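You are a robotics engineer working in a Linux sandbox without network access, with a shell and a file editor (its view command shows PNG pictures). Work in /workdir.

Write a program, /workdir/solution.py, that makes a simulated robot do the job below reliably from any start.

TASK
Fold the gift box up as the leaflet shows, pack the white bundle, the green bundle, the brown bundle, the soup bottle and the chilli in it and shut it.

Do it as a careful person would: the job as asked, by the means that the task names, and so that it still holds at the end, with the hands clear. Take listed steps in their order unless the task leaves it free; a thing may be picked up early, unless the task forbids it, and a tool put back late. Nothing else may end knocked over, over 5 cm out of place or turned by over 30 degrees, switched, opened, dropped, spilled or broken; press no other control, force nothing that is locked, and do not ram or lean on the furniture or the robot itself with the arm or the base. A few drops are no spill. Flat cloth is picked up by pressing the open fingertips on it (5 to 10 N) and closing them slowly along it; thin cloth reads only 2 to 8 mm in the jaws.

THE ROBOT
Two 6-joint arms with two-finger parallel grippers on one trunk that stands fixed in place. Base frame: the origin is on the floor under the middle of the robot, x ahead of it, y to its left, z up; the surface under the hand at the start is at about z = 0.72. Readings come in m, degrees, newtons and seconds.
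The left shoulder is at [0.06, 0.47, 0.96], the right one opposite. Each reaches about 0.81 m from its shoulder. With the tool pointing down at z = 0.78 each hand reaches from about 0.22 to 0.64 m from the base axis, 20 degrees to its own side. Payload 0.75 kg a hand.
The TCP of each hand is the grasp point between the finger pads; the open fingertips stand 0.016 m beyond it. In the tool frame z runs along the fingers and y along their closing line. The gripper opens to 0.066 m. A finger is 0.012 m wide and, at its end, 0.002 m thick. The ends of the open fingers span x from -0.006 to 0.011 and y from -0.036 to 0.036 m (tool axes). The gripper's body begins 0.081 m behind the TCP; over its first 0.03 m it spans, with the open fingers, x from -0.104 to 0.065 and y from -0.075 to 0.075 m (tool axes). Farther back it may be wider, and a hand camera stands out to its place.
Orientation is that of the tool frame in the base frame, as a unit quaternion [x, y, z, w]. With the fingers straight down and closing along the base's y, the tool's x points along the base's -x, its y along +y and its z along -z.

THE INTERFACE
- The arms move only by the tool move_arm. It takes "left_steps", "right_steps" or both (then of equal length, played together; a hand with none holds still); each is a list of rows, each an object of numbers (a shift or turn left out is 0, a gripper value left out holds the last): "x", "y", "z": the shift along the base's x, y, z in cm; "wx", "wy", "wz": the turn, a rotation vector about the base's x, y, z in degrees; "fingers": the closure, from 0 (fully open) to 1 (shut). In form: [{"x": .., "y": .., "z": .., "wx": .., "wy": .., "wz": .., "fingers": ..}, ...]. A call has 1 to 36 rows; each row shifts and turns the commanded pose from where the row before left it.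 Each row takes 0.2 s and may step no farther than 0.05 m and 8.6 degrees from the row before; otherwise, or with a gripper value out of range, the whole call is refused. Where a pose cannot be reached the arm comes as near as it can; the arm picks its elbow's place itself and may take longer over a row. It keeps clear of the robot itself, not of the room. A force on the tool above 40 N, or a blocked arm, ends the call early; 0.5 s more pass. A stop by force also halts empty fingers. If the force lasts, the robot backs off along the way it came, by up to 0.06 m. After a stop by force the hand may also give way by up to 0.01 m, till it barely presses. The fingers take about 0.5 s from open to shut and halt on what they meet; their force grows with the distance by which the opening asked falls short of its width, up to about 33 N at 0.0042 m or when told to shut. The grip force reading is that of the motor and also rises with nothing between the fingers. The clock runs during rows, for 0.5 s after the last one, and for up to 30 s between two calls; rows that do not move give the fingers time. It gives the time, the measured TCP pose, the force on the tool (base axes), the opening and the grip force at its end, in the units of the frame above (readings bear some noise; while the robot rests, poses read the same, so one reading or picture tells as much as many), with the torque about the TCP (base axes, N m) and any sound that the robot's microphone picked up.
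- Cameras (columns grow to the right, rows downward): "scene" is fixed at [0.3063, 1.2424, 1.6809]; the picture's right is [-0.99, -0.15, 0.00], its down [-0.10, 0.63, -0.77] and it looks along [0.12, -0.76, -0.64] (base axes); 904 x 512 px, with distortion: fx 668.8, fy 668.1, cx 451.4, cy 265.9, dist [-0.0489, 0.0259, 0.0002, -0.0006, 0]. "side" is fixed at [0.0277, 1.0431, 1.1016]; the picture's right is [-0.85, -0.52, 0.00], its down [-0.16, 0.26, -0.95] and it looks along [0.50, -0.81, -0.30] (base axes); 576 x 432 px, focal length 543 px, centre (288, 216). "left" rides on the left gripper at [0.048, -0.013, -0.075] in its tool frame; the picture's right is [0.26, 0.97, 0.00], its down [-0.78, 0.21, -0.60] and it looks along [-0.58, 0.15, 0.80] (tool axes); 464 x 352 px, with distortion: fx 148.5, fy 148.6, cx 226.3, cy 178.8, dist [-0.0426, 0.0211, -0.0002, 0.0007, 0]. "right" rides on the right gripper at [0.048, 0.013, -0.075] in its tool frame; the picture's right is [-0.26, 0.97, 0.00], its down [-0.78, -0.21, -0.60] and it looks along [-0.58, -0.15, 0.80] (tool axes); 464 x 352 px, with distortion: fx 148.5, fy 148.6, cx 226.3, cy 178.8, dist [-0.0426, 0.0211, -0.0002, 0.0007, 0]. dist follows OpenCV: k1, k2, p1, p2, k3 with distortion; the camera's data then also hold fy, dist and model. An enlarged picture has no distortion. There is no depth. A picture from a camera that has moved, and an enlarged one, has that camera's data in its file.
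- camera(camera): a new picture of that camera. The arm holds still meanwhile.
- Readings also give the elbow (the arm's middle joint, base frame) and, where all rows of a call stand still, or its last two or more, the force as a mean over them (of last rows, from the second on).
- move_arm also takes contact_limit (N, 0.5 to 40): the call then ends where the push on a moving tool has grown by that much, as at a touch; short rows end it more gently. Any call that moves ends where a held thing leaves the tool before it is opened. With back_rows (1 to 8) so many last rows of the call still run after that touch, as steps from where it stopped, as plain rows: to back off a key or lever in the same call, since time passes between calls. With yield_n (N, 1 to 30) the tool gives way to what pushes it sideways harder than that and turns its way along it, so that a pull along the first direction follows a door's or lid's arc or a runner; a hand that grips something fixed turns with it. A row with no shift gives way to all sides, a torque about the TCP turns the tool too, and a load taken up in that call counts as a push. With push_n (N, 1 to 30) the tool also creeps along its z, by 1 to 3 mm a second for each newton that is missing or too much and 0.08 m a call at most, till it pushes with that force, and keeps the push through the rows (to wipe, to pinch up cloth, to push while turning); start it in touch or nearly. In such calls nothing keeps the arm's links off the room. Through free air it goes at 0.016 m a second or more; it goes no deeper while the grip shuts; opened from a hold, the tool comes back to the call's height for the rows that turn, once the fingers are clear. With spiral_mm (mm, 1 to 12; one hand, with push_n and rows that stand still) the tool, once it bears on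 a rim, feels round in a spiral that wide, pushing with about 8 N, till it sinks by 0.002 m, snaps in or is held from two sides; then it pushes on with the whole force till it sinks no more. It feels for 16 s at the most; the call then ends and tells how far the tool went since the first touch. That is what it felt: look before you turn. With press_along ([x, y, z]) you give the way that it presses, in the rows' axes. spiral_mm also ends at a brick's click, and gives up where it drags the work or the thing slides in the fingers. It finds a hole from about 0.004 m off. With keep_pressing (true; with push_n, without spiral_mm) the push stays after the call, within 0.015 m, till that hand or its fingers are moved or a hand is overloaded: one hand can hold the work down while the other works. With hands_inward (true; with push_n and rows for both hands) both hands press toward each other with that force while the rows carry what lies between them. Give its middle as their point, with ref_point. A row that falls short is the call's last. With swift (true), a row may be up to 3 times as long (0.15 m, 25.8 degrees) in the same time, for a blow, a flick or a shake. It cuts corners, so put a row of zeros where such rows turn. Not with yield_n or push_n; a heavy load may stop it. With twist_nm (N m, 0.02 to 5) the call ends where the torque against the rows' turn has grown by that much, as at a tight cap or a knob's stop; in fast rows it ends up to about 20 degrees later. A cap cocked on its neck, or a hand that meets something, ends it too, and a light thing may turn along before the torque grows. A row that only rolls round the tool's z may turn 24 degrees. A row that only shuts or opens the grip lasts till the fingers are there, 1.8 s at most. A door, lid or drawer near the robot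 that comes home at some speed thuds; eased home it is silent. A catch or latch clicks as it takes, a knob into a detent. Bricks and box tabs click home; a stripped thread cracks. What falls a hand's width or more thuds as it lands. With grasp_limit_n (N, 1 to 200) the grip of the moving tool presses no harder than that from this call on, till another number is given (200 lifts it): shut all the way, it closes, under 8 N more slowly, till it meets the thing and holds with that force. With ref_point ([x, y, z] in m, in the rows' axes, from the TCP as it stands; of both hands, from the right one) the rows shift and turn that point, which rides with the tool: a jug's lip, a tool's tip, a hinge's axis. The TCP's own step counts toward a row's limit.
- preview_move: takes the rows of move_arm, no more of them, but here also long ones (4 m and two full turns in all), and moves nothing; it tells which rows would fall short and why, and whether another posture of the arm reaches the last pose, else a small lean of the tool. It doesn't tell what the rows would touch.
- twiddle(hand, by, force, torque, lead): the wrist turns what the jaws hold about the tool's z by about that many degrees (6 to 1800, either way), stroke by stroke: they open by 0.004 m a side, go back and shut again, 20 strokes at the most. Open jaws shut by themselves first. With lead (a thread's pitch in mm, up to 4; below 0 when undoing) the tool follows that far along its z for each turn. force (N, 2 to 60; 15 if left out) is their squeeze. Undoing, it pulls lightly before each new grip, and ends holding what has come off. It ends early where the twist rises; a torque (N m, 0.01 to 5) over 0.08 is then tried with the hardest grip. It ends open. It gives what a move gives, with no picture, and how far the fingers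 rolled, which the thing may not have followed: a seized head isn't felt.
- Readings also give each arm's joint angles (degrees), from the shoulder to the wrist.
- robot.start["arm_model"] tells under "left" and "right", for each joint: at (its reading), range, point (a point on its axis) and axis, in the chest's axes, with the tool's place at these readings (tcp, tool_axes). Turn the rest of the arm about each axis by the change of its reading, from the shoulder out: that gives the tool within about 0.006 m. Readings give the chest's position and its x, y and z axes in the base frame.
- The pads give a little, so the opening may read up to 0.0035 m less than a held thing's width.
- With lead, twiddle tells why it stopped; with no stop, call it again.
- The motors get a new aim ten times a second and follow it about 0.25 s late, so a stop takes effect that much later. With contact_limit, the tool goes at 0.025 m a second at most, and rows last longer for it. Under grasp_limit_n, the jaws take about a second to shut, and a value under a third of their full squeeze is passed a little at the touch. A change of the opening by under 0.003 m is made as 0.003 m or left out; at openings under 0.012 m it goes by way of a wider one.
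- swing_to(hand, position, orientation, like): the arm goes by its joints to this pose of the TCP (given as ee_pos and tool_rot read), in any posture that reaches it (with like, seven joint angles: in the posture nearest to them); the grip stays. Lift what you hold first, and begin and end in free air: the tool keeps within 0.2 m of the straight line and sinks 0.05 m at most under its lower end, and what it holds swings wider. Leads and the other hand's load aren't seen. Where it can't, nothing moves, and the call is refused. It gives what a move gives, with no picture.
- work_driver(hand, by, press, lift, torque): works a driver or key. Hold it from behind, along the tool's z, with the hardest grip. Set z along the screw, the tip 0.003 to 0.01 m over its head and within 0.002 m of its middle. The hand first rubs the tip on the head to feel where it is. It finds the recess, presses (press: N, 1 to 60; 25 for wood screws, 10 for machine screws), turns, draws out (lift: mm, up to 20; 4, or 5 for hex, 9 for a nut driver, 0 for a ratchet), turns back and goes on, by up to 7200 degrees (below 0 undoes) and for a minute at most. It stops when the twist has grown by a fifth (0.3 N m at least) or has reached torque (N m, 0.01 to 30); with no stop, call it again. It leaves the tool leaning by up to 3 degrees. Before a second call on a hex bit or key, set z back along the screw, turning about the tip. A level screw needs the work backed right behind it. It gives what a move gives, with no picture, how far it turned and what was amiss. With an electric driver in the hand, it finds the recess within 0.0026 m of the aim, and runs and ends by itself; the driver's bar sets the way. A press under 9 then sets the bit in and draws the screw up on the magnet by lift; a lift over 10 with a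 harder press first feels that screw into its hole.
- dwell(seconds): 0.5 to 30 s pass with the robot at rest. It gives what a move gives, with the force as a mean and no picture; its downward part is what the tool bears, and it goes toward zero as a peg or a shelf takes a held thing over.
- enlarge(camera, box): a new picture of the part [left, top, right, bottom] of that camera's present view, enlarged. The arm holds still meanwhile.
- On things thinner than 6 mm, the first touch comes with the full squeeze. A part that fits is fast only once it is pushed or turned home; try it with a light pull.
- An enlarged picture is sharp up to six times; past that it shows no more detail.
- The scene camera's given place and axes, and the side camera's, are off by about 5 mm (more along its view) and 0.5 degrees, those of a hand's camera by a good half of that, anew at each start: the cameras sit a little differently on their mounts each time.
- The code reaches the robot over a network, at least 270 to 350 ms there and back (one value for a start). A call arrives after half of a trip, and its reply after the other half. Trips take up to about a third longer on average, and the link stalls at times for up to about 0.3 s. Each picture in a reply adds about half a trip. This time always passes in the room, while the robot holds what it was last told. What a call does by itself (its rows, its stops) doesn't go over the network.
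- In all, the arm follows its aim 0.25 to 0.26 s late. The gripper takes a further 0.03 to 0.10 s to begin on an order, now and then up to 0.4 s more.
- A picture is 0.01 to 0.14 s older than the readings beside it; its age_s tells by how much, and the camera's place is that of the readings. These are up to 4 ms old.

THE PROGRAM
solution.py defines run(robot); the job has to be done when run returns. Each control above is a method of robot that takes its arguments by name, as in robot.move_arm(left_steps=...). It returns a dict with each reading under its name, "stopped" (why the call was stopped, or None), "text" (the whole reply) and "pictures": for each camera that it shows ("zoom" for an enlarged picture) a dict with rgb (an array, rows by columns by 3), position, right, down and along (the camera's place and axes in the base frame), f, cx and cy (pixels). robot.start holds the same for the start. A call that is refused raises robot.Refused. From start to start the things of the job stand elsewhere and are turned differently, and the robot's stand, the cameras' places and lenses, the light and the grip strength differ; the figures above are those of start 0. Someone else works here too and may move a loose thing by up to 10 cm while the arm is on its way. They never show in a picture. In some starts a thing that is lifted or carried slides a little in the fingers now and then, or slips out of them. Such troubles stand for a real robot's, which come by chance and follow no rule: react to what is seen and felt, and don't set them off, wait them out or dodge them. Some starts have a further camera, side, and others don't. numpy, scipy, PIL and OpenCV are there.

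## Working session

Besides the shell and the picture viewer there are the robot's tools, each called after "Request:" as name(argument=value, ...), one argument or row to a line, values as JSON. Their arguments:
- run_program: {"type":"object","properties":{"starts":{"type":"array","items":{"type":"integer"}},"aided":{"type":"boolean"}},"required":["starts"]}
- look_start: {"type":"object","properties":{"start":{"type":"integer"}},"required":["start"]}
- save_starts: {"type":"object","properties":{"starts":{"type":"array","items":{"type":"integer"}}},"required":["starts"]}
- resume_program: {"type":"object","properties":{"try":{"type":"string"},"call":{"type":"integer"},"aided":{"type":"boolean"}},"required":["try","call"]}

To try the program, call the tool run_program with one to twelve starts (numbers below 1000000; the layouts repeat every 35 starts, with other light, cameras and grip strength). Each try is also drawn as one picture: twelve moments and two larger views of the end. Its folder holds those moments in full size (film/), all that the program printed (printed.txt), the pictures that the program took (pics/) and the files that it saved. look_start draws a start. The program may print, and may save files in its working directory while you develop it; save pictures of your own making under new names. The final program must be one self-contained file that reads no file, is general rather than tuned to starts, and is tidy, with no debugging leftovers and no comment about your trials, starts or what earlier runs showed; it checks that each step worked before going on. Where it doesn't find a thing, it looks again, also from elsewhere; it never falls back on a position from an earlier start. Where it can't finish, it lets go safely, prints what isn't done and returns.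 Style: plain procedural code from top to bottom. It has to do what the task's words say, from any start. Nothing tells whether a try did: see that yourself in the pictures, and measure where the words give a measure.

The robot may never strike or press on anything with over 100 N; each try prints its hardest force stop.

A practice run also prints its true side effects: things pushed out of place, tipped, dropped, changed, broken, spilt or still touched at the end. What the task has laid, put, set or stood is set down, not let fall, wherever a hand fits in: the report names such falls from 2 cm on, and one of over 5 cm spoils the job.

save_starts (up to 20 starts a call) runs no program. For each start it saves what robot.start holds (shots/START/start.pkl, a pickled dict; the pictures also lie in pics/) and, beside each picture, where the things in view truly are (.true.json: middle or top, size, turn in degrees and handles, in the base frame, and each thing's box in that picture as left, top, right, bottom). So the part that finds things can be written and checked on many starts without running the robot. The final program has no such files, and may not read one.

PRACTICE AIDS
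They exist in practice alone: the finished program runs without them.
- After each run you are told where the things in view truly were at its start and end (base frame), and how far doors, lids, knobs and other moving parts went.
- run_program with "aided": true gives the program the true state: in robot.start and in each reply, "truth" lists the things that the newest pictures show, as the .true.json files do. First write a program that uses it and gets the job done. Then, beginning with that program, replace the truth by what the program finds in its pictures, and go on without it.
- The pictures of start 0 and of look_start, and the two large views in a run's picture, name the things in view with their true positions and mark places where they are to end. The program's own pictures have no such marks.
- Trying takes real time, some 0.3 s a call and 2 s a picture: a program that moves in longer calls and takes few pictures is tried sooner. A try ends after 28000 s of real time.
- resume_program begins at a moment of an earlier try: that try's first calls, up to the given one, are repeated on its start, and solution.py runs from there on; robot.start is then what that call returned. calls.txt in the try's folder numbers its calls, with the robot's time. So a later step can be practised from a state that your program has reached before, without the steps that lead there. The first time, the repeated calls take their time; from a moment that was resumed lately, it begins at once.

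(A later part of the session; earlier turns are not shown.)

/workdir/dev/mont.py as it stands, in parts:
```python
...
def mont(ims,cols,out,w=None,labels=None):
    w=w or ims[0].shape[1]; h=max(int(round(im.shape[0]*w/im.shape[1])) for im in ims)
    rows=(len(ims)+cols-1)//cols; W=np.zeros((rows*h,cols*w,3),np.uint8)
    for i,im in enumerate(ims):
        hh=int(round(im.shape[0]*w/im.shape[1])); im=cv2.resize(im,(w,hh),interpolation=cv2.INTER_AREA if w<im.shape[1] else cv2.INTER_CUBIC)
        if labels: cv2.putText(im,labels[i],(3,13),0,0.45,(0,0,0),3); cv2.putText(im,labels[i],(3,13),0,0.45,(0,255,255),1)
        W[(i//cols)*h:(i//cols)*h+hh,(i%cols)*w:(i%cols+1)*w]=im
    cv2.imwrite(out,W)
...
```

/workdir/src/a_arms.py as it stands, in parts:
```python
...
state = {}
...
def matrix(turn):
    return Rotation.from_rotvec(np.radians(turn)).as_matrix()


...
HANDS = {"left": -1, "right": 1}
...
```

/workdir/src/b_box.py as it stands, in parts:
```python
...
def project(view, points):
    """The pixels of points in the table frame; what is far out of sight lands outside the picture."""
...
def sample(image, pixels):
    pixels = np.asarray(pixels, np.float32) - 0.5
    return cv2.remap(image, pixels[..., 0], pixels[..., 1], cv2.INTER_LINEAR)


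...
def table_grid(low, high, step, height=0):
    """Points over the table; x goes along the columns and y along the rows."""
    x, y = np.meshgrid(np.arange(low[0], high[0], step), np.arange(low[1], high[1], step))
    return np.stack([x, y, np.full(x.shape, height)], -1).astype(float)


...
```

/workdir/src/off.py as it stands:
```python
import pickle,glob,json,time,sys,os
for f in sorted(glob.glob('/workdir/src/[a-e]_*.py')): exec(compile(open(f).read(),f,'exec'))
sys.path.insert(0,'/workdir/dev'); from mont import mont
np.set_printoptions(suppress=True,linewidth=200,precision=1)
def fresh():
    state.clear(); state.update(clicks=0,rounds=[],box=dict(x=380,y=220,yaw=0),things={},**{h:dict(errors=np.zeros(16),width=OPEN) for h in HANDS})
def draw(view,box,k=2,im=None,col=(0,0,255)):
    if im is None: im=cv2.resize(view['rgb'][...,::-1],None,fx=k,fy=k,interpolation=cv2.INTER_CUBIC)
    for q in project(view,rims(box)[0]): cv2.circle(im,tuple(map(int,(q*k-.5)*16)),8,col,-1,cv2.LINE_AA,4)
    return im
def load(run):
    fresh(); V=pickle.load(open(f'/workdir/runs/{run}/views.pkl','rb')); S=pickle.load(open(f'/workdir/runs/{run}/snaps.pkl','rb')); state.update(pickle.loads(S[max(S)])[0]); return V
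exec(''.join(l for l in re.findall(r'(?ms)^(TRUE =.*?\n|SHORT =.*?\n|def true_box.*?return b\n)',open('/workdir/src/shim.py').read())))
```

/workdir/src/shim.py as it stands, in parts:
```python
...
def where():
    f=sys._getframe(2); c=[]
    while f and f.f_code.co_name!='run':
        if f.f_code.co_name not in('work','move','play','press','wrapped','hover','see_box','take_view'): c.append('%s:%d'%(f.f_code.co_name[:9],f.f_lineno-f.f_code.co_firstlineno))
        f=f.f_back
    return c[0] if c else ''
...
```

Request:
run_program(
  starts=[6,19,11,9,10,18],
  aided=true,
)

```text
start 6: the program ran to its end; ended at 551 s after 240 calls; force stops 0; side effects: none; picture: runs/049_start6/film.png
truly, at the start (base frame, m): gift box middle [0.362, 0.225, 0.721], turned 11.0 degrees; white bundle middle [0.358, -0.005, 0.73], turned -174.0 degrees; gift box inside top [0.362, 0.227, 0.723], turned 11.0 degrees; green bundle middle [0.661, -0.142, 0.73], turned -67.0 degrees; brown bundle middle [0.318, -0.183, 0.73], turned 136.0 degrees; soup bottle middle [0.479, -0.271, 0.732], turned -27.0 degrees; chilli middle [0.432, -0.08, 0.733], turned 82.0 degrees; gift box front wall middle [0.382, 0.119, 0.721], turned to -0.0 degrees (shut 90.0, open 0.0); gift box wall top middle [0.387, 0.089, 0.721], turned to -0.0 degrees (shut 90.0, open 0.0); gift box left front ear middle [0.256, 0.096, 0.721], turned to -0.0 degrees (shut 90.0, open 0.0); gift box inner wall middle [0.393, 0.06, 0.721], turned to -0.0 degrees (shut 90.0, open 0.0); gift box left side middle [0.236, 0.202, 0.721], turned to 0.0 degrees (shut 90.0, open 0.0); gift box right front ear middle [0.507, 0.143, 0.721], turned to -0.0 degrees (shut 90.0, open 0.0); gift box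 right side middle [0.488, 0.248, 0.721], turned to 0.0 degrees (shut 90.0, open 0.0); gift box back wall middle [0.342, 0.331, 0.721], turned to -0.0 degrees (shut 90.0, open 0.0); gift box left back ear middle [0.216, 0.307, 0.721], turned to 0.0 degrees (shut 90.0, open 0.0)
truly, at the end (base frame, m): gift box middle [0.362, 0.225, 0.721], turned 11.0 degrees; white bundle middle [0.482, -0.519, 0.73], turned -90.0 degrees; gift box inside top [0.362, 0.227, 0.723], turned 11.0 degrees; green bundle middle [0.671, -0.137, 0.731], turned -66.0 degrees; brown bundle middle [0.302, -0.514, 0.73], turned 91.0 degrees; soup bottle middle [0.364, -0.515, 0.732], turned -90.0 degrees; chilli middle [0.423, -0.516, 0.733], turned 52.0 degrees; gift box back wall middle [0.342, 0.331, 0.721], turned to -0.0 degrees (shut 90.0, open 0.0); gift box lid middle [0.323, 0.433, 0.721], turned to 0.0 degrees (shut 90.0, open 0.0); gift box right back ear middle [0.468, 0.354, 0.721], turned to 0.0 degrees (shut 90.0, open 0.0); gift box right lid wing middle [0.438, 0.457, 0.721], turned to 0.0 degrees (shut 90.0, open 0.0); gift box left back ear middle [0.216, 0.307, 0.721], turned to 0.0 degrees (shut 90.0, open 0.0); gift box right side middle [0.488, 0.248, 0.721], turned to 0.0 degrees (shut 90.0, open 0.0); gift box left lid wing middle [0.207, 0.415, 0.721], turned to 0.0 degrees (shut 90.0, open 0.0); gift box lid flap middle [0.305, 0.53, 0.721], turned to 0.0 degrees (shut 90.0, open 0.0); gift box left side middle [0.236, 0.202, 0.721], turned to 0.0 degrees (shut 90.0, open 0.0)
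truly, parts that move: gift box front wall turns from 90 (shut) to 0 (open) degrees: -0 at the start, -0 to -0 on the way, -0 at the end; gift box wall top turns from 90 (shut) to 0 (open) degrees: -0 at the start, -0 to -0 on the way, -0 at the end; gift box left front ear turns from 90 (shut) to 0 (open) degrees: -0 at the start, -0 to -0 on the way, -0 at the end; gift box inner wall turns from 90 (shut) to 0 (open) degrees: -0 at the start, -0 to -0 on the way, -0 at the end; gift box left side turns from 90 (shut) to 0 (open) degrees: 0 at the start, 0 to 0 on the way, 0 at the end; gift box right front ear turns from 90 (shut) to 0 (open) degrees: -0 at the start, -0 to -0 on the way, -0 at the end; gift box right side turns from 90 (shut) to 0 (open) degrees: 0 at the start, 0 to 0 on the way, 0 at the end; gift box back wall turns from 90 (shut) to 0 (open) degrees: -0 at the start, -0 to -0 on the way, -0 at the end

start 19: the program ran to its end; ended at 1471 s after 516 calls; force stops 0; side effects: none; picture: runs/049_start19/film.png
truly, at the start (base frame, m): gift box middle [0.35, 0.23, 0.721], turned 16.0 degrees; white bundle middle [0.394, -0.033, 0.73], turned 17.0 degrees; gift box inside top [0.35, 0.232, 0.723], turned 16.0 degrees; green bundle middle [0.362, -0.106, 0.73], turned -4.0 degrees; brown bundle middle [0.402, -0.234, 0.73], turned 57.0 degrees; soup bottle middle [0.586, 0.027, 0.732], turned -14.0 degrees; chilli middle [0.52, -0.135, 0.733], turned 33.0 degrees; gift box front wall middle [0.38, 0.126, 0.721], turned to -0.0 degrees (shut 90.0, open 0.0); gift box wall top middle [0.388, 0.097, 0.721], turned to -0.0 degrees (shut 90.0, open 0.0); gift box right side middle [0.473, 0.266, 0.721], turned to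 0.0 degrees (shut 90.0, open 0.0); gift box left side middle [0.227, 0.195, 0.721], turned to 0.0 degrees (shut 90.0, open 0.0); gift box back wall middle [0.32, 0.334, 0.721], turned to -0.0 degrees (shut 90.0, open 0.0); gift box inner wall middle [0.396, 0.069, 0.721], turned to -0.0 degrees (shut 90.0, open 0.0); gift box right front ear middle [0.503, 0.162, 0.721], turned to -0.0 degrees (shut 90.0, open 0.0); gift box left front ear middle [0.257, 0.092, 0.721], turned to -0.0 degrees (shut 90.0, open 0.0); gift box right back ear middle [0.444, 0.369, 0.721], turned to 0.0 degrees (shut 90.0, open 0.0)
truly, at the end (base frame, m): gift box middle [0.35, 0.23, 0.721], turned 16.0 degrees; white bundle middle [0.44, -0.524, 0.73], turned 89.0 degrees; gift box inside top [0.35, 0.232, 0.723], turned 16.0 degrees; green bundle middle [0.367, -0.522, 0.73], turned -91.0 degrees; brown bundle middle [0.307, -0.526, 0.73], turned 90.0 degrees; soup bottle middle [0.586, 0.027, 0.732], turned -14.0 degrees; chilli middle [0.501, -0.526, 0.733], turned -117.0 degrees; gift box back wall middle [0.32, 0.334, 0.721], turned to -0.0 degrees (shut 90.0, open 0.0); gift box right back ear middle [0.444, 0.369, 0.721], turned to 0.0 degrees (shut 90.0, open 0.0); gift box lid middle [0.292, 0.433, 0.721], turned to -0.0 degrees (shut 90.0, open 0.0); gift box right lid wing middle [0.404, 0.469, 0.721], turned to 0.0 degrees (shut 90.0, open 0.0); gift box right side middle [0.473, 0.266, 0.721], turned to 0.0 degrees (shut 90.0, open 0.0); gift box left back ear middle [0.198, 0.299, 0.721], turned to 0.0 degrees (shut 90.0, open 0.0); gift box left lid wing middle [0.178, 0.404, 0.721], turned to 0.0 degrees (shut 90.0, open 0.0); gift box lid flap middle [0.265, 0.528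, 0.721], turned to 0.0 degrees (shut 90.0, open 0.0); gift box left side middle [0.227, 0.195, 0.721], turned to 0.0 degrees (shut 90.0, open 0.0)
truly, parts that move: gift box front wall turns from 90 (shut) to 0 (open) degrees: -0 at the start, -0 to -0 on the way, -0 at the end; gift box wall top turns from 90 (shut) to 0 (open) degrees: -0 at the start, -0 to -0 on the way, -0 at the end; gift box right side turns from 90 (shut) to 0 (open) degrees: 0 at the start, 0 to 0 on the way, 0 at the end; gift box left side turns from 90 (shut) to 0 (open) degrees: 0 at the start, 0 to 0 on the way, 0 at the end; gift box back wall turns from 90 (shut) to 0 (open) degrees: -0 at the start, -0 to -0 on the way, -0 at the end; gift box inner wall turns from 90 (shut) to 0 (open) degrees: -0 at the start, -0 to -0 on the way, -0 at the end; gift box right front ear turns from 90 (shut) to 0 (open) degrees: -0 at the start, -0 to -0 on the way, -0 at the end; gift box left front ear turns from 90 (shut) to 0 (open) degrees: -0 at the start, -0 to -0 on the way, -0 at the end

start 11: the program ran to its end; ended at 536 s after 263 calls; force stops 0; side effects: none; picture: runs/049_start11/film.png
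truly, at the start (base frame, m): gift box middle [0.418, 0.134, 0.721], turned -30.0 degrees; white bundle middle [0.46, -0.124, 0.73], turned -3.0 degrees; gift box inside top [0.419, 0.136, 0.723], turned -30.0 degrees; green bundle middle [0.512, -0.406, 0.73], turned 12.0 degrees; brown bundle middle [0.364, -0.271, 0.73], turned -141.0 degrees; soup bottle middle [0.599, -0.291, 0.732], turned -38.0 degrees; chilli middle [0.546, -0.189, 0.733], turned -116.0 degrees; gift box front wall middle [0.364, 0.04, 0.721], turned to -0.0 degrees (shut 90.0, open 0.0); gift box wall top middle [0.349, 0.014, 0.721], turned to -0.0 degrees (shut 90.0, open 0.0); gift box right side middle [0.529, 0.071, 0.721], turned to 0.0 degrees (shut 90.0, open 0.0); gift box left side middle [0.306, 0.198, 0.721], turned to 0.0 degrees (shut 90.0, open 0.0); gift box back wall middle [0.471, 0.229, 0.721], turned to -0.0 degrees (shut 90.0, open 0.0); gift box inner wall middle [0.335, -0.011, 0.721], turned to -0.0 degrees (shut 90.0, open 0.0); gift box right front ear middle [0.476, -0.022, 0.721], turned to -0.0 degrees (shut 90.0, open 0.0); gift box left front ear middle [0.253, 0.104, 0.721], turned to -0.0 degrees (shut 90.0, open 0.0); gift box right back ear middle [0.582, 0.165, 0.721], turned to 0.0 degrees (shut 90.0, open 0.0)
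truly, at the end (base frame, m): gift box middle [0.408, 0.078, 0.722], turned 12.0 degrees; white bundle middle [0.363, -0.517, 0.73], turned -90.0 degrees; gift box inside top [0.408, 0.08, 0.723], turned 12.0 degrees; green bundle middle [0.512, -0.406, 0.73], turned 12.0 degrees; brown bundle middle [0.304, -0.521, 0.73], turned -91.0 degrees; soup bottle middle [0.599, -0.291, 0.732], turned -38.0 degrees; chilli middle [0.422, -0.521, 0.733], turned -146.0 degrees; gift box back wall middle [0.385, 0.184, 0.721], turned to 0.0 degrees (shut 90.0, open 0.0); gift box lid middle [0.363, 0.285, 0.721], turned to 0.0 degrees (shut 90.0, open 0.0); gift box right back ear middle [0.51, 0.211, 0.722], turned to 0.1 degrees (shut 90.0, open 0.0); gift box left back ear middle [0.26, 0.156, 0.722], turned to 0.1 degrees (shut 90.0, open 0.0); gift box right lid wing middle [0.477, 0.313, 0.722], turned to 0.2 degrees (shut 90.0, open 0.0); gift box right side middle [0.534, 0.106, 0.722], turned to 0.1 degrees (shut 90.0, open 0.0); gift box left lid wing middle [0.248, 0.263, 0.722], turned to 0.1 degrees (shut 90.0, open 0.0); gift box left side middle [0.283, 0.051, 0.722], turned to 0.0 degrees (shut 90.0, open 0.0); gift box lid flap middle [0.342, 0.381, 0.721], turned to -0.0 degrees (shut 90.0, open 0.0)
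truly, parts that move: gift box front wall turns from 90 (shut) to 0 (open) degrees: -0 at the start, -0 to -0 on the way, -0 at the end; gift box wall top turns from 90 (shut) to 0 (open) degrees: -0 at the start, -0 to -0 on the way, -0 at the end; gift box right side turns from 90 (shut) to 0 (open) degrees: 0 at the start, 0 to 0.1 on the way, 0.1 at the end; gift box left side turns from 90 (shut) to 0 (open) degrees: 0 at the start, 0 to 0 on the way, 0 at the end; gift box back wall turns from 90 (shut) to 0 (open) degrees: -0 at the start, -0 to -0 on the way, 0 at the end; gift box inner wall turns from 90 (shut) to 0 (open) degrees: -0 at the start, -0 to -0 on the way, -0 at the end; gift box right front ear turns from 90 (shut) to 0 (open) degrees: -0 at the start, -0 to -0 on the way, -0 at the end; gift box left front ear turns from 90 (shut) to 0 (open) degrees: -0 at the start, -0 to -0 on the way, -0 at the end

start 9: the program ran to its end; ended at 574 s after 271 calls; force stops 0; side effects: none; picture: runs/049_start9/film.png
truly, at the start (base frame, m): gift box middle [0.399, 0.111, 0.721], turned 15.0 degrees; white bundle middle [0.467, -0.145, 0.73], turned -7.0 degrees; gift box inside top [0.398, 0.113, 0.723], turned 15.0 degrees; green bundle middle [0.341, -0.219, 0.73], turned -3.0 degrees; brown bundle middle [0.313, -0.306, 0.73], turned 2.0 degrees; soup bottle middle [0.552, -0.236, 0.732], turned 88.0 degrees; chilli middle [0.517, -0.355, 0.733], turned 4.0 degrees; gift box left front ear middle [0.303, -0.026, 0.721], turned to -0.0 degrees (shut 90.0, open 0.0); gift box left side middle [0.275, 0.078, 0.721], turned to 0.0 degrees (shut 90.0, open 0.0); gift box front wall middle [0.427, 0.007, 0.721],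 turned to -0.0 degrees (shut 90.0, open 0.0); gift box wall top middle [0.435, -0.022, 0.721], turned to -0.0 degrees (shut 90.0, open 0.0); gift box inner wall middle [0.442, -0.05, 0.721], turned to -0.0 degrees (shut 90.0, open 0.0); gift box left back ear middle [0.247, 0.182, 0.721], turned to 0.0 degrees (shut 90.0, open 0.0); gift box back wall middle [0.37, 0.216, 0.721], turned to -0.0 degrees (shut 90.0, open 0.0); gift box right front ear middle [0.55, 0.041, 0.721], turned to -0.0 degrees (shut 90.0, open 0.0); gift box right side middle [0.522, 0.145, 0.721], turned to 0.0 degrees (shut 90.0, open 0.0)
truly, at the end (base frame, m): gift box middle [0.417, 0.068, 0.722], turned 19.0 degrees; white bundle middle [0.367, -0.518, 0.73], turned -91.0 degrees; gift box inside top [0.416, 0.07, 0.723], turned 19.0 degrees; green bundle middle [0.308, -0.518, 0.73], turned -90.0 degrees; brown bundle middle [0.313, -0.306, 0.73], turned 2.0 degrees; soup bottle middle [0.428, -0.521, 0.732], turned 89.0 degrees; chilli middle [0.517, -0.355, 0.733], turned 4.0 degrees; gift box back wall middle [0.382, 0.171, 0.722], turned to 0.0 degrees (shut 90.0, open 0.0); gift box lid middle [0.349, 0.269, 0.721], turned to 0.0 degrees (shut 90.0, open 0.0); gift box right back ear middle [0.504, 0.211, 0.722], turned to 0.1 degrees (shut 90.0, open 0.0); gift box right lid wing middle [0.46, 0.309, 0.722], turned to 0.1 degrees (shut 90.0, open 0.0); gift box left back ear middle [0.261, 0.13, 0.722], turned to 0.1 degrees (shut 90.0, open 0.0); gift box right side middle [0.538, 0.109, 0.722], turned to 0.0 degrees (shut 90.0, open 0.0); gift box left lid wing middle [0.237, 0.234, 0.722], turned to 0.1 degrees (shut 90.0, open 0.0); gift box left side middle [0.295, 0.028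, 0.722], turned to 0.0 degrees (shut 90.0, open 0.0); gift box lid flap middle [0.318, 0.362, 0.721], turned to -0.0 degrees (shut 90.0, open 0.0)
truly, parts that move: gift box left front ear turns from 90 (shut) to 0 (open) degrees: -0 at the start, -0 to -0 on the way, -0 at the end; gift box left side turns from 90 (shut) to 0 (open) degrees: 0 at the start, 0 to 0 on the way, 0 at the end; gift box front wall turns from 90 (shut) to 0 (open) degrees: -0 at the start, -0 to -0 on the way, -0 at the end; gift box wall top turns from 90 (shut) to 0 (open) degrees: -0 at the start, -0 to -0 on the way, -0 at the end; gift box inner wall turns from 90 (shut) to 0 (open) degrees: -0 at the start, -0 to -0 on the way, -0 at the end; gift box left back ear turns from 90 (shut) to 0 (open) degrees: 0 at the start, 0 to 0.1 on the way, 0.1 at the end; gift box back wall turns from 90 (shut) to 0 (open) degrees: -0 at the start, -0 to -0 on the way, 0 at the end; gift box right front ear turns from 90 (shut) to 0 (open) degrees: -0 at the start, -0 to -0 on the way, -0 at the end

start 10: the program ran to its end; ended at 1185 s after 499 calls; force stops 0; side effects: gift box is still touched; gift box front is still touched; gift box inner is still touched; picture: runs/049_start10/film.png
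truly, at the start (base frame, m): gift box middle [0.427, 0.309, 0.721], turned 25.0 degrees; white bundle middle [0.28, -0.221, 0.73], turned 15.0 degrees; gift box inside top [0.426, 0.31, 0.723], turned 25.0 degrees; green bundle middle [0.405, 0.035, 0.73], turned 3.0 degrees; brown bundle middle [0.552, 0.058, 0.73], turned -78.0 degrees; soup bottle middle [0.384, -0.113, 0.732], turned -160.0 degrees; chilli middle [0.536, -0.145, 0.733], turned 108.0 degrees; gift box left front ear middle [0.357, 0.157, 0.721], turned to -0.0 degrees (shut 90.0, open 0.0); gift box left side middle [0.311, 0.254, 0.721], turned to 0.0 degrees (shut 90.0, open 0.0); gift box front wall middle [0.473, 0.211, 0.721], turned to -0.0 degrees (shut 90.0, open 0.0); gift box wall top middle [0.486, 0.184, 0.721], turned to -0.0 degrees (shut 90.0, open 0.0); gift box inner wall middle [0.498, 0.157, 0.721], turned to -0.0 degrees (shut 90.0, open 0.0); gift box left back ear middle [0.265, 0.351, 0.721], turned to 0.0 degrees (shut 90.0, open 0.0); gift box back wall middle [0.38, 0.407, 0.721], turned to -0.0 degrees (shut 90.0, open 0.0); gift box right front ear middle [0.588, 0.266, 0.721], turned to -0.0 degrees (shut 90.0, open 0.0); gift box right side middle [0.542, 0.363, 0.721], turned to 0.0 degrees (shut 90.0, open 0.0)
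truly, at the end (base frame, m): gift box middle [0.383, -0.001, 0.722], turned 2.0 degrees; white bundle middle [0.315, -0.522, 0.73], turned 90.0 degrees; gift box inside top [0.383, 0.0, 0.723], turned 2.0 degrees; green bundle middle [0.494, -0.525, 0.73], turned 90.0 degrees; brown bundle middle [0.371, -0.401, 0.73], turned -44.0 degrees; soup bottle middle [0.373, -0.52, 0.732], turned -90.0 degrees; chilli middle [0.434, -0.522, 0.733], turned -162.0 degrees; gift box right front ear middle [0.458, -0.077, 0.748], turned to 89.6 degrees (shut 90.0, open 0.0); gift box inner wall middle [0.386, -0.07, 0.751], turned to 82.9 degrees (shut 90.0, open 0.0); gift box front wall middle [0.386, -0.083, 0.749], turned to 88.8 degrees (shut 90.0, open 0.0); gift box wall top middle [0.386, -0.08, 0.776], turned to 83.1 degrees (shut 90.0, open 0.0); gift box back wall middle [0.378, 0.107, 0.722], turned to 0.2 degrees (shut 90.0, open 0.0); gift box right side middle [0.484, 0.003, 0.748], turned to 90.2 degrees (shut 90.0, open 0.0); gift box right back ear middle [0.452, 0.084, 0.748], turned to 82.3 degrees (shut 90.0, open 0.0); gift box left back ear middle [0.307, 0.077, 0.748], turned to 83.8 degrees (shut 90.0, open 0.0); gift box left side middle [0.282, -0.006, 0.748], turned to 90.1 degrees (shut 90.0, open 0.0)
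truly, parts that move: gift box left front ear turns from 90 (shut) to 0 (open) degrees: -0 at the start, -70.7 to 155.5 on the way, 83.3 at the end; gift box left side turns from 90 (shut) to 0 (open) degrees: 0 at the start, 0 to 158.5 on the way, 90.1 at the end; gift box front wall turns from 90 (shut) to 0 (open) degrees: -0 at the start, -0.1 to 90.5 on the way, 88.8 at the end; gift box wall top turns from 90 (shut) to 0 (open) degrees: -0 at the start, -0.2 to 97.7 on the way, 83.1 at the end; gift box inner wall turns from 90 (shut) to 0 (open) degrees: -0 at the start, -0 to 82.9 on the way, 82.9 at the end; gift box left back ear turns from 90 (shut) to 0 (open) degrees: 0 at the start, -70.7 to 157.4 on the way, 83.8 at the end; gift box back wall turns from 90 (shut) to 0 (open) degrees: -0 at the start, -0.8 to 0.2 on the way, 0.2 at the end; gift box right front ear turns from 90 (shut) to 0 (open) degrees: -0 at the start, -77 to 152.7 on the way, 89.6 at the end

start 18: the program ran to its end; ended at 555 s after 271 calls; force stops 0; side effects: none; picture: runs/049_start18/film.png
truly, at the start (base frame, m): gift box middle [0.366, 0.159, 0.721], turned 23.0 degrees; white bundle middle [0.544, -0.19, 0.73], turned 97.0 degrees; gift box inside top [0.365, 0.16, 0.723], turned 23.0 degrees; green bundle middle [0.352, -0.169, 0.73], turned -40.0 degrees; brown bundle middle [0.381, -0.38, 0.73], turned 87.0 degrees; soup bottle middle [0.466, -0.219, 0.732], turned -100.0 degrees; chilli middle [0.521, -0.347, 0.733], turned -7.0 degrees; gift box front wall middle [0.409, 0.059, 0.721], turned to -0.0 degrees (shut 90.0, open 0.0); gift box left front ear middle [0.291, 0.009, 0.721], turned to -0.0 degrees (shut 90.0, open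 0.0); gift box wall top middle [0.42, 0.032, 0.721], turned to -0.0 degrees (shut 90.0, open 0.0); gift box inner wall middle [0.432, 0.005, 0.721], turned to -0.0 degrees (shut 90.0, open 0.0); gift box left side middle [0.248, 0.108, 0.721], turned to 0.0 degrees (shut 90.0, open 0.0); gift box right front ear middle [0.526, 0.11, 0.721], turned to -0.0 degrees (shut 90.0, open 0.0); gift box left back ear middle [0.206, 0.207, 0.721], turned to 0.0 degrees (shut 90.0, open 0.0); gift box right side middle [0.484, 0.209, 0.721], turned to 0.0 degrees (shut 90.0, open 0.0); gift box back wall middle [0.324, 0.258, 0.721], turned to -0.0 degrees (shut 90.0, open 0.0)
truly, at the end (base frame, m): gift box middle [0.404, 0.075, 0.722], turned 13.0 degrees; white bundle middle [0.496, -0.512, 0.73], turned 90.0 degrees; gift box inside top [0.403, 0.077, 0.723], turned 13.0 degrees; green bundle middle [0.313, -0.513, 0.73], turned -90.0 degrees; brown bundle middle [0.381, -0.38, 0.73], turned 87.0 degrees; soup bottle middle [0.404, -0.512, 0.732], turned -134.0 degrees; chilli middle [0.521, -0.347, 0.733], turned -7.0 degrees; gift box back wall middle [0.38, 0.181, 0.722], turned to -0.0 degrees (shut 90.0, open 0.0); gift box lid middle [0.357, 0.281, 0.721], turned to 0.0 degrees (shut 90.0, open 0.0); gift box right back ear middle [0.505, 0.208, 0.722], turned to 0.0 degrees (shut 90.0, open 0.0); gift box right lid wing middle [0.47, 0.31, 0.722], turned to 0.1 degrees (shut 90.0, open 0.0); gift box left back ear middle [0.255, 0.151, 0.722], turned to 0.0 degrees (shut 90.0, open 0.0); gift box right side middle [0.529, 0.104, 0.722], turned to 0.0 degrees (shut 90.0, open 0.0); gift box left lid wing middle [0.241, 0.258, 0.722], turned to 0.1 degrees (shut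 90.0, open 0.0); gift box left side middle [0.279, 0.046, 0.722], turned to 0.0 degrees (shut 90.0, open 0.0); gift box lid flap middle [0.335, 0.377, 0.721], turned to -0.0 degrees (shut 90.0, open 0.0)
truly, parts that move: gift box front wall turns from 90 (shut) to 0 (open) degrees: -0 at the start, -0 to -0 on the way, -0 at the end; gift box left front ear turns from 90 (shut) to 0 (open) degrees: -0 at the start, -0 to -0 on the way, -0 at the end; gift box wall top turns from 90 (shut) to 0 (open) degrees: -0 at the start, -0 to -0 on the way, -0 at the end; gift box inner wall turns from 90 (shut) to 0 (open) degrees: -0 at the start, -0 to -0 on the way, -0 at the end; gift box left side turns from 90 (shut) to 0 (open) degrees: 0 at the start, 0 to 0 on the way, 0 at the end; gift box right front ear turns from 90 (shut) to 0 (open) degrees: -0 at the start, -0 to -0 on the way, -0 at the end; gift box left back ear turns from 90 (shut) to 0 (open) degrees: 0 at the start, 0 to 0.1 on the way, 0 at the end; gift box right side turns from 90 (shut) to 0 (open) degrees: 0 at the start, 0 to 0 on the way, 0 at the end
```

```bash
cd /workdir/runs; echo -- 6; grep -A8 -m1 drag_ 049_start6/out.txt | cut -c1-150; echo -- 19;  tail -7 049_start19/out.txt | cut -c1-150; for s in 9 11; do echo "-- $s"; sed -n '/== raise_sides/,$p' 049_start$s/out.txt | grep -E 'slide:1[78]' | cut -c1-180 | head -8; done; echo -- 10; sed -n '/== raise_sides/,$p' 049_start10/out.txt | grep -v -E 'hold:[24]|slide:(4|19)' | cut -c1-130 | sed -n '/ cal /,$p'
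```

```text
-- 6
113 drag_near:9 R(219 -420 16.8) e(-2 -3 -3) f(1 0 -4) w0.0 
114 drag_near:10 R(136 -447 6.3) e(-9 -5 -14) f(-1 0 1) w0.0 
115 drag_near:11 R(136 -447 4.2) e(0 0 -1) f(-1 0 1) w0.0 
116 plan right green bundle [ 591. -186.  293.] [473.   0.  -8.] [ 370. -400.  495.]
119 look_at_t:4 spot green bundle [-4.5 -2.6 -0.5] -0.00@8
136 survey:9 spot green bundle [-4.  -5.1 -0.5] 0.28@0
139 look_at_t:4 spot green bundle [-9.5 -5.1 -0.5] 0.30@8
141 drag_near:9 R(209 -420 6.3) e(-7 -1 -14) f(-1 0 1) w0.0 
142 drag_near:10 R(130 -447 6.0) e(-10 -4 -14) f(-2 0 1) w0.0 
-- 19
456 survey:9 spot soup bottle [-2.7 -6.4  1.5] 0.00@4
475 survey:9 spot soup bottle [-3.2 -4.9  2.5] 0.02@4
481 plan left soup bottle [583.  26. 348.] [348. -43.   0.] [300. -90. 270.]
487 look_at_t:4 spot soup bottle [-18.1   5.7  -1.5] -0.71@7
507 survey:9 spot soup bottle [-3.7 -4.4  2.5] 0.01@4
513 survey:9 spot soup bottle [ 1.3 -2.4  3. ] 0.00@4
FAIL 516 Trouble("the soup bottle can't be brought to its place") steps:1449 clear_table:975 bring:965 
-- 9
156 slide:17 L(18 108 7.2) e(1 2 0) f(-1 -3 -12) w65.7 [405,74,12,t0]
157 slide:18 L(17 106 7.2) e(2 1 0) f(-1 -3 -12) w65.7 [404,73,12,t0]
172 slide:17 L(18 106 7.2) e(1 -1 0) f(0 -3 -12) w65.7 [406,74,12,t0]
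173 slide:18 L(17 106 7.3) e(1 -3 0) f(-1 -2 -12) w65.7 
188 slide:17 L(18 107 7.3) e(2 0 0) f(-1 -3 -12) w65.7 [407,74,13,t0]
189 slide:18 L(15 103 7.3) e(0 -4 0) f(-1 -2 -11) w65.7 [405,71,13,t0]
204 slide:17 L(17 107 7.3) e(1 1 0) f(-1 -3 -12) w65.7 [408,76,13,t0]
205 slide:18 L(17 106 7.3) e(2 1 0) f(-1 -3 -12) w65.7 [407,75,13,t0]
-- 11
148 slide:17 L(18 111 3.3) e(2 2 0) f(-1 -3 -11) w65.5 [390,91,-9,t0]
149 slide:18 L(17 109 3.4) e(2 1 0) f(-1 -3 -12) w65.3 [389,89,-9,t0]
164 slide:17 L(16 111 3.3) e(1 2 0) f(-1 -3 -12) w65.7 [394,81,1,t0]
165 slide:18 L(16 107 3.1) e(1 0 0) f(-1 -3 -12) w65.7 [393,78,1,t0]
180 slide:17 L(16 110 3.3) e(1 2 0) f(-2 -3 -11) w65.7 [399,78,7,t0]
181 slide:18 L(15 107 3.2) e(2 2 0) f(-2 -3 -11) w65.7 [398,74,7,t0]
196 slide:17 L(18 109 2.9) e(2 2 0) f(-1 -4 -12) w65.9 [402,79,8,t0]
197 slide:18 L(10 99 3.4) e(-4 -7 0) f(0 -2 -12) w65.9 [400,74,8,t0]
-- 10
349 cal 1.3 [12, 11] [395.9  84.3   5.3] [ 2.9 -0.7  0. ] [-1.2  1.  -0.2] [ 0.6 -1.7  0. ]
352 pry:11 see l 100/0.99 [-0.3  0.4 -0.8] 
355 pry:14 L(127 44 3.3) e(0 -1 2) f(1 -1 -3) w65.5 
356 pry:15 L(128 44 2.9) e(1 0 1) f(0 0 -20) w63.8 
357 pry:16 L(130 44 2.9) e(3 0 1) f(-1 0 -20) w56.5 [396,84,6,t0]
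358 pry:23 L(125 46 19.6) e(0 2 -1) f(-1 1 -19) w49.9 [394,84,6,t0] FS38
362 pry:11 see l 116/0.97 [ 0.8  2.6 -0. ] 
365 pry:14 L(-128 1 1.8) e(0 1 0) f(0 0 0) w64.7 [389,85,6,t0]
366 pry:15 L(-128 1 1.4) e(0 0 1) f(0 -1 -21) w64.4 
367 pry:16 L(-129 1 1.1) e(-1 0 0) f(1 -1 -22) w54.8 [387,84,6,t0]
368 pry:23 L(-123 0 19.3) e(1 -1 1) f(0 1 -20) w52.5 FS14 NS40
376 hold:5 R(18 -69 5.9) e(1 1 1) f(0 0 -22) w20.3 [390,86,6,t0]
379 fold_up:4 see l 154/0.99 [ 0.5 -0.5 -0.1] 
382 push_over:17 L(-38 20 30.1) e(-3 0 -1) f(2 1 -1) w65.3 [392,85,5,t0] NS136 NBE-3 NFE-3
383 push_over:20 L(-34 20 25.6) e(-2 0 -1) f(2 1 -20) w65.5 NS145 NBE-21 NFE-21
388 fold_up:9 see l 180/0.99 [2.  0.9 0.3] 
391 fold_up:4 see l 179/0.99 [1.6 0.2 0.4] 
394 push_over:17 L(37 39 34.7) e(2 -1 3) f(-1 -1 -5) w64.7 [391,85,6,t0] FS135 NS95 NFE-40
395 push_over:20 L(32 39 29.5) e(1 -1 3) f(-1 -2 -26) w65.8 FS144 FBE-17 FFE-17
400 fold_up:9 see l 244/1.00 [-1.1 -0.9 -0.7] 
== turn_ears_in 400 t934
403 twist_ear:10 see l 197/0.99 [ 1.5 -0.4 -0.6] 
405 twist_ear:12 L(109 116 34.1) e(0 2 -2) f(0 0 2) w1.7 [390,86,7,t0] FS90 FBE-12 FFE-44
406 twist_ear:15 L(86 44 34.9) e(-4 -1 -1) f(1 -1 0) w2.6 Ba-1 FS88 FBE154
407 twist_ear:17 L(64 79 33.9) e(-2 0 -2) f(1 0 1) w1.7 FS89 FBE88
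408 twist_ear:18 L(65 79 34.8) e(-1 -1 -1) f(0 0 1) w29.9 FBE83
412 twist_ear:10 see l 101/0.97 [ 0.3 -0.  -0.8] FS96/89
414 twist_ear:12 L(-109 115 34.7) e(1 2 -1) f(0 -1 1) w1.7 NS90 NBE-11
415 twist_ear:15 L(-89 44 35.4) e(1 0 -1) f(-1 1 2) w2.0 [390,86,6,t0] NS88 NBE157
416 twist_ear:17 L(-65 80 35.2) e(1 1 -1) f(-1 1 3) w1.7 NS90 NBE88
417 twist_ear:18 L(-65 81 35.5) e(1 1 0) f(-1 1 2) w29.9 NBE84
429 hold:5 L(3 25 5.1) e(0 0 1) f(1 -1 -15) w40.3 
430 slide:17 L(2 26 4.9) e(0 1 0) f(-1 -3 -11) w40.3 [379,1,2,t0] FBE82
431 slide:18 L(2 24 4.9) e(-1 0 0) f(0 -3 -11) w40.3 [379,-1,2,t0]
442 hold:5 L(0 25 4.8) e(0 0 1) f(0 0 -21) w40.3 
445 twist_ear:10 see r 190/0.99 [-0.6 -0.5 -0.2] 
447 twist_ear:12 R(108 -114 31.7) e(-1 0 -4) f(-2 -1 4) w2.0 FS92 FFE-11
448 twist_ear:15 R(87 -46 32.0) e(-3 -1 -4) f(0 0 2) w2.9 [377,-1,2,t0] FS87 FFE153
449 twist_ear:17 R(65 -80 32.2) e(-1 0 -4) f(1 1 2) w1.7 FS89 FFE88
450 twist_ear:18 R(66 -80 35.7) e(0 0 0) f(0 0 0) w29.9 FFE82
454 twist_ear:10 see r 92/0.99 [ 0.9 -0.4 -0.5] 
456 twist_ear:12 R(-110 -114 34.1) e(-1 -1 -2) f(0 -1 3) w1.7 NFE-13
457 twist_ear:15 R(-88 -44 34.0) e(2 0 -2) f(-1 -1 3) w2.0 NS88 NFE156
458 twist_ear:17 R(-66 -80 34.4) e(0 0 -2) f(0 0 1) w1.7 [377,-2,2,t0] NS89 NFE88
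459 twist_ear:18 R(-66 -80 35.1) e(0 0 -1) f(0 0 1) w29.9 NFE83
== roll_front_wall 461 t1090
464 pry:11 see r 58/1.00 [-1.8  0.  -0.4] 
467 pry:14 R(-1 -169 2.9) e(-1 -1 2) f(1 1 -3) w66.1 [378,-2,2,t0]
468 pry:15 R(-1 -170 2.8) e(0 0 1) f(1 1 -22) w65.3 
469 pry:16 R(-1 -170 2.7) e(0 -1 1) f(1 1 -23) w52.2 [378,-6,2,t0]
470 pry:23 R(0 -165 19.3) e(0 0 0) f(-1 -1 -19) w49.3 To3 In35
477 hold:5 L(2 25 5.6) e(0 0 1) f(0 -1 -22) w40.0 
480 roll_fron:9 see r 138/0.99 [-0.5  2.7 -1. ] 
481 roll_fron:10 R(62 -208 89.6) e(0 -1 0) f(0 0 0) w0.0 
484 roll_fron:13 R(58 -82 93.2) e(-2 3 0) f(0 0 0) w0.0 [381,-3,2,t0] Fr79 To8 In25 FS86 FFE88 NS88
485 roll_fron:16 R(58 -61 47.4) e(-2 6 2) f(0 0 -5) w56.0 Fr90 To47 In44 FS87 FFE91
486 ! ['stopped in row 13 (right hand): the held thing left the tool; the commanded pose is now the measured one']
487 roll_fron:25 R(63 -70 20.2) e(3 0 3) f(0 0 -3) w27.8 To98 In54 FS90 FFE90 NS90
488 roll_fron:26 R(63 -70 19.9) e(3 4 8) f(1 1 -7) w27.8 To97
489 roll_fron:27 R(64 -72 20.2) e(4 2 8) f(1 1 -6) w20.9 [382,-2,2,t0] Fr89 To96 In64
FAIL 499 Trouble('the inner wall did not fold down') steps:1449 roll_front_wall:1200 require:25 [383,-1,2,t0] To83 In83
```

```bash
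cd /workdir/runs; grep -h ' cal ' 049_*/out.txt; ls 049_start10 049_start10/film; tail -14 049_start10/calls.txt | cut -c1-330; grep -l 'click' 0[34]*/out.txt | tail -3; f=$(grep -l 'click' 0[34]*/out.txt | tail -1); grep -B14 -A2 -m1 click $f | cut -c1-170
```

```text
39 cal 1.5 [6, 6] [428.8 311.4  25.3] [1.8 2.4 0. ] [-1.3  0.3  0.3] [ 0.8 -1.8  1.9]
349 cal 1.3 [12, 11] [395.9  84.3   5.3] [ 2.9 -0.7  0. ] [-1.2  1.  -0.2] [ 0.6 -1.7  0. ]
39 cal 1.8 [6, 6] [418.9 136.1 -29.2] [0.9 2.1 0. ] [ 2.4  0.8 -2. ] [-3.7 -2.1  4.7]
39 cal 0.9 [6, 6] [370.2 156.3  22.6] [ 4.2 -2.7  0. ] [ 3.5  1.3 -3.3] [ 1.  -3.4 -1.5]
39 cal 1.4 [6, 6] [350.2 234.1  16.5] [0.2 4.1 0. ] [ 0.8  0.9 -0.5] [0.2 0.2 0.8]
39 cal 1.5 [6, 6] [370.  223.6  10.3] [ 8.  -1.4  0. ] [ 2.4 -0.5 -6.6] [-1.5 -0.2 -0.9]
39 cal 1.1 [6, 6] [401.9 112.9  15.4] [2.9 1.9 0. ] [ 0.1 -2.6 -3.7] [ 0.2 -2.1 -1.1]
049_start10:
calls.txt
film
film.png
out.txt
pics
printed.txt
snaps.pkl
solution.py
views.pkl

049_start10/film:
00_0s.png
01_40s.png
02_78s.png
03_129s.png
04_187s.png
05_269s.png
06_387s.png
07_533s.png
08_737s.png
09_870s.png
10_1033s.png
11_1185s.png
486 1151.5 s move_arm
487 1152.7 s move_arm
488 1154.0 s move_arm
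489 1155.8 s move_arm
490 1158.6 s dwell
491 1161.5 s dwell
492 1164.3 s dwell
493 1167.2 s dwell
494 1170.0 s dwell
495 1172.9 s dwell
496 1175.8 s dwell
497 1178.6 s dwell
498 1181.5 s dwell
499 1184.3 s dwell
037_start9/out.txt
159 under R(60 -192 2.4) e(0 -4 -2) f(1.6 1.9 -1) Fz3 w0   I13
160 up R(57 -80 94.2) e(-3 5 1) f(0.1 0.7 -0) Fz2 w0  391 -1 721 y4 t0 F79 T8 I26 RS81 LS81 RF87
161 over R(58 -61 45.8) e(-2 5 1) f(-0.5 -1.3 -3) Fz5 w57   F91 T34 I59 RF95
162 down R(61 -63 36.7) e(1 7 19) f(3.4 2.4 -16) Fz23 w36  392 0 721 y4 t0 F90 T22 I105 RS83 LS83 RF91
164 grip f27 R(63 -69 34.9) e(3 5 23) f(3.6 2.8 -17) Fz16 w24  393 0 721 y4 t0 T30 I114 RS85 LS85
165  R(65 -73 34.3) e(5 1 22) f(3.2 3.1 -16) Fz11 w13  394 0 721 y5 t0 T41 I124 RS87 LS87 RF90
166  R(65 -75 32.6) e(5 -1 21) f(3.4 3.5 -16) Fz11 w8  394 1 721 y5 t0 T56 I122 RS88 LS88
167 grip f2 R(67 -72 30.0) e(7 2 18) f(1.3 1.5 -12) Fz5 w18   T44 I116
168 low R(64 -72 11.5) e(4 2 2) f(-0.5 -0.3 -5) Fz3 w18   T47 I122
169 grip f27 R(64 -76 9.4) e(4 -2 0) f(0.9 1.3 -5) Fz3 w8   T58
170 ease R(63 -76 9.3) e(0 0 -0) f(0.9 0.6 -7) Fz8 w8   T59 I121
173 above L(-58 -75 64.8) e(2 1 -1) f(-0.2 -0.1 0) Fz1 w0  394 1 722 y5 t0 T60 I120 LF90
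174 top L(-59 -74 60.2) e(1 2 4) f(1.3 -1.4 -24) Fz23 w0   
175 grip f10 R(64 -76 7.2) e(0 0 -2) f(1.3 1.1 -6) Fz7 w9   T77 I104 RS89 LS89
   wait 2 0 F90 T80 I101 RS89 LS89 RF90 LF90 RB82 LB84 ['heard: click, click']
176  L(-58 -72 58.2) e(2 4 2) f(1.3 -1.5 -24) Fz23 w0   T80 I101
177 grip f8 R(64 -76 6.9) e(0 0 -2) f(1.6 1.4 -6) Fz6 w9   
```

```bash
cd /workdir/src; cat > t3.py <<'E'
exec(open('/workdir/src/off.py').read())
ims=[]; out=[]
for run in '048_start0 048_start3 048_start13 048_start16 049_start6 049_start9 049_start10 049_start11 049_start18 049_start19'.split():
    V=load(run)
    for h in HANDS:
        L=[v for v in V[:12] if v['hand']==h]; g=np.percentile([v['rgb'].mean(2) for v in L],80,axis=0).astype(np.float32)
        v=dict(L[0],place=state[h]['mount'][0],axes=state[h]['mount'][1]); C=np.array([(11,-33,16),(11,33,16.)]); px=project(v,C); got=[]
        for s,p in zip((1,-1),px):
            grid=table_grid(p-20,p+20,.25)[...,:2]; w=sample(g,grid); dark=w<(w.min()+np.percentile(w,80))/2
            k=np.where(dark,grid@[s,-1],-1e9).argmax(); q=grid.reshape(-1,2)[k]; got.append(q)
            im=cv2.cvtColor(w.astype(np.uint8),8); cv2.circle(im,(int(k%w.shape[1]),int(k//w.shape[1])),2,(0,0,255),-1); ims.append(im)
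        r=least_squares(lambda x:np.r_[(project(dict(v,place=v['place']+x[:3],axes=matrix(x[3:])@v['axes']),C)-got).ravel()/.3,x/[3,3,3,.3,.3,.3]],np.zeros(6))
        print(run,h[0],r.x,state[h]['errors'][10:13],len(state['rounds'])); out.append(np.r_[r.x[:3],state[h]['errors'][10:13]-r.x[:3]])
print(np.mean(out,0),np.std(out,0),state['left']['mount'][0],state['right']['mount'][0]); mont(ims[:16],8,'/workdir/tmp/m.png',130)
E
python3 t3.py
```

```text
048_start0 l [ 1.7 -0.8  3.2  0.1  0.  -0.1] [-0.3 -1.5  2. ] 1
048_start0 r [ 3.6 -0.7 -0.9 -0.1  0.1  0.2] [ 2.1 -0.3 -2.8] 1
048_start3 l [ 7.1  1.4  2.8 -0.1  0.1  0.1] [5.4 1.  1.6] 1
048_start3 r [ 2.5 -3.3  0.9  0.1  0.  -0.1] [ 1.5 -3.1  0. ] 1
048_start13 l [ 3.6  1.9 -0.4 -0.   0.1 -0.1] [ 2.   0.8 -1.4] 1
048_start13 r [ 0.4  1.   1.1 -0.1  0.   0.2] [-1.2  1.6 -1.2] 1
048_start16 l [ 1.3  1.6  2.8  0.1  0.  -0.3] [-0.7  1.3  1.3] 2
048_start16 r [-1.4 -1.4  6.4 -0.1  0.   0.2] [-3.5 -1.   4.9] 2
049_start6 l [ 3.4 -0.5 -2.6  0.1  0.  -0.2] [ 2.4 -0.5 -6.6] 1
049_start6 r [ 1.   0.7  0.3 -0.1  0.   0.3] [-1.5 -0.2 -0.9] 1
049_start9 l [ 2.  -1.6 -3.4  0.1  0.  -0.3] [ 0.1 -2.6 -3.7] 1
049_start9 r [ 2.6 -2.5 -1.2 -0.1  0.   0.3] [ 0.2 -2.1 -1.1] 1
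049_start10 l [ 1.2  1.5  0.1  0.1  0.  -0.3] [-1.2  1.  -0.2] 2
049_start10 r [ 2.4 -1.9  1.7 -0.1  0.   0.3] [ 0.6 -1.7  0. ] 2
049_start11 l [ 3.5  1.  -0.9  0.1  0.  -0.3] [ 2.4  0.8 -2. ] 1
049_start11 r [-0.5 -2.   7.1 -0.1  0.   0.3] [-3.7 -2.1  4.7] 1
049_start18 l [ 4.2  1.5 -1.4  0.   0.1 -0.1] [ 3.5  1.3 -3.3] 1
049_start18 r [ 2.2 -3.1  0.7 -0.   0.   0.1] [ 1.  -3.4 -1.5] 1
049_start19 l [ 1.3  2.2  1.2 -0.   0.  -0. ] [ 0.8  0.9 -0.5] 1
049_start19 r [ 2.6  0.1 -0.3 -0.1  0.   0.2] [0.2 0.2 0.8] 1
[ 2.2 -0.2  0.9 -1.7 -0.2 -1.4] [1.8 1.7 2.6 0.7 0.5 1. ] [ 47.7 -13.  -73.7] [ 48.8  13.5 -74.5]
```

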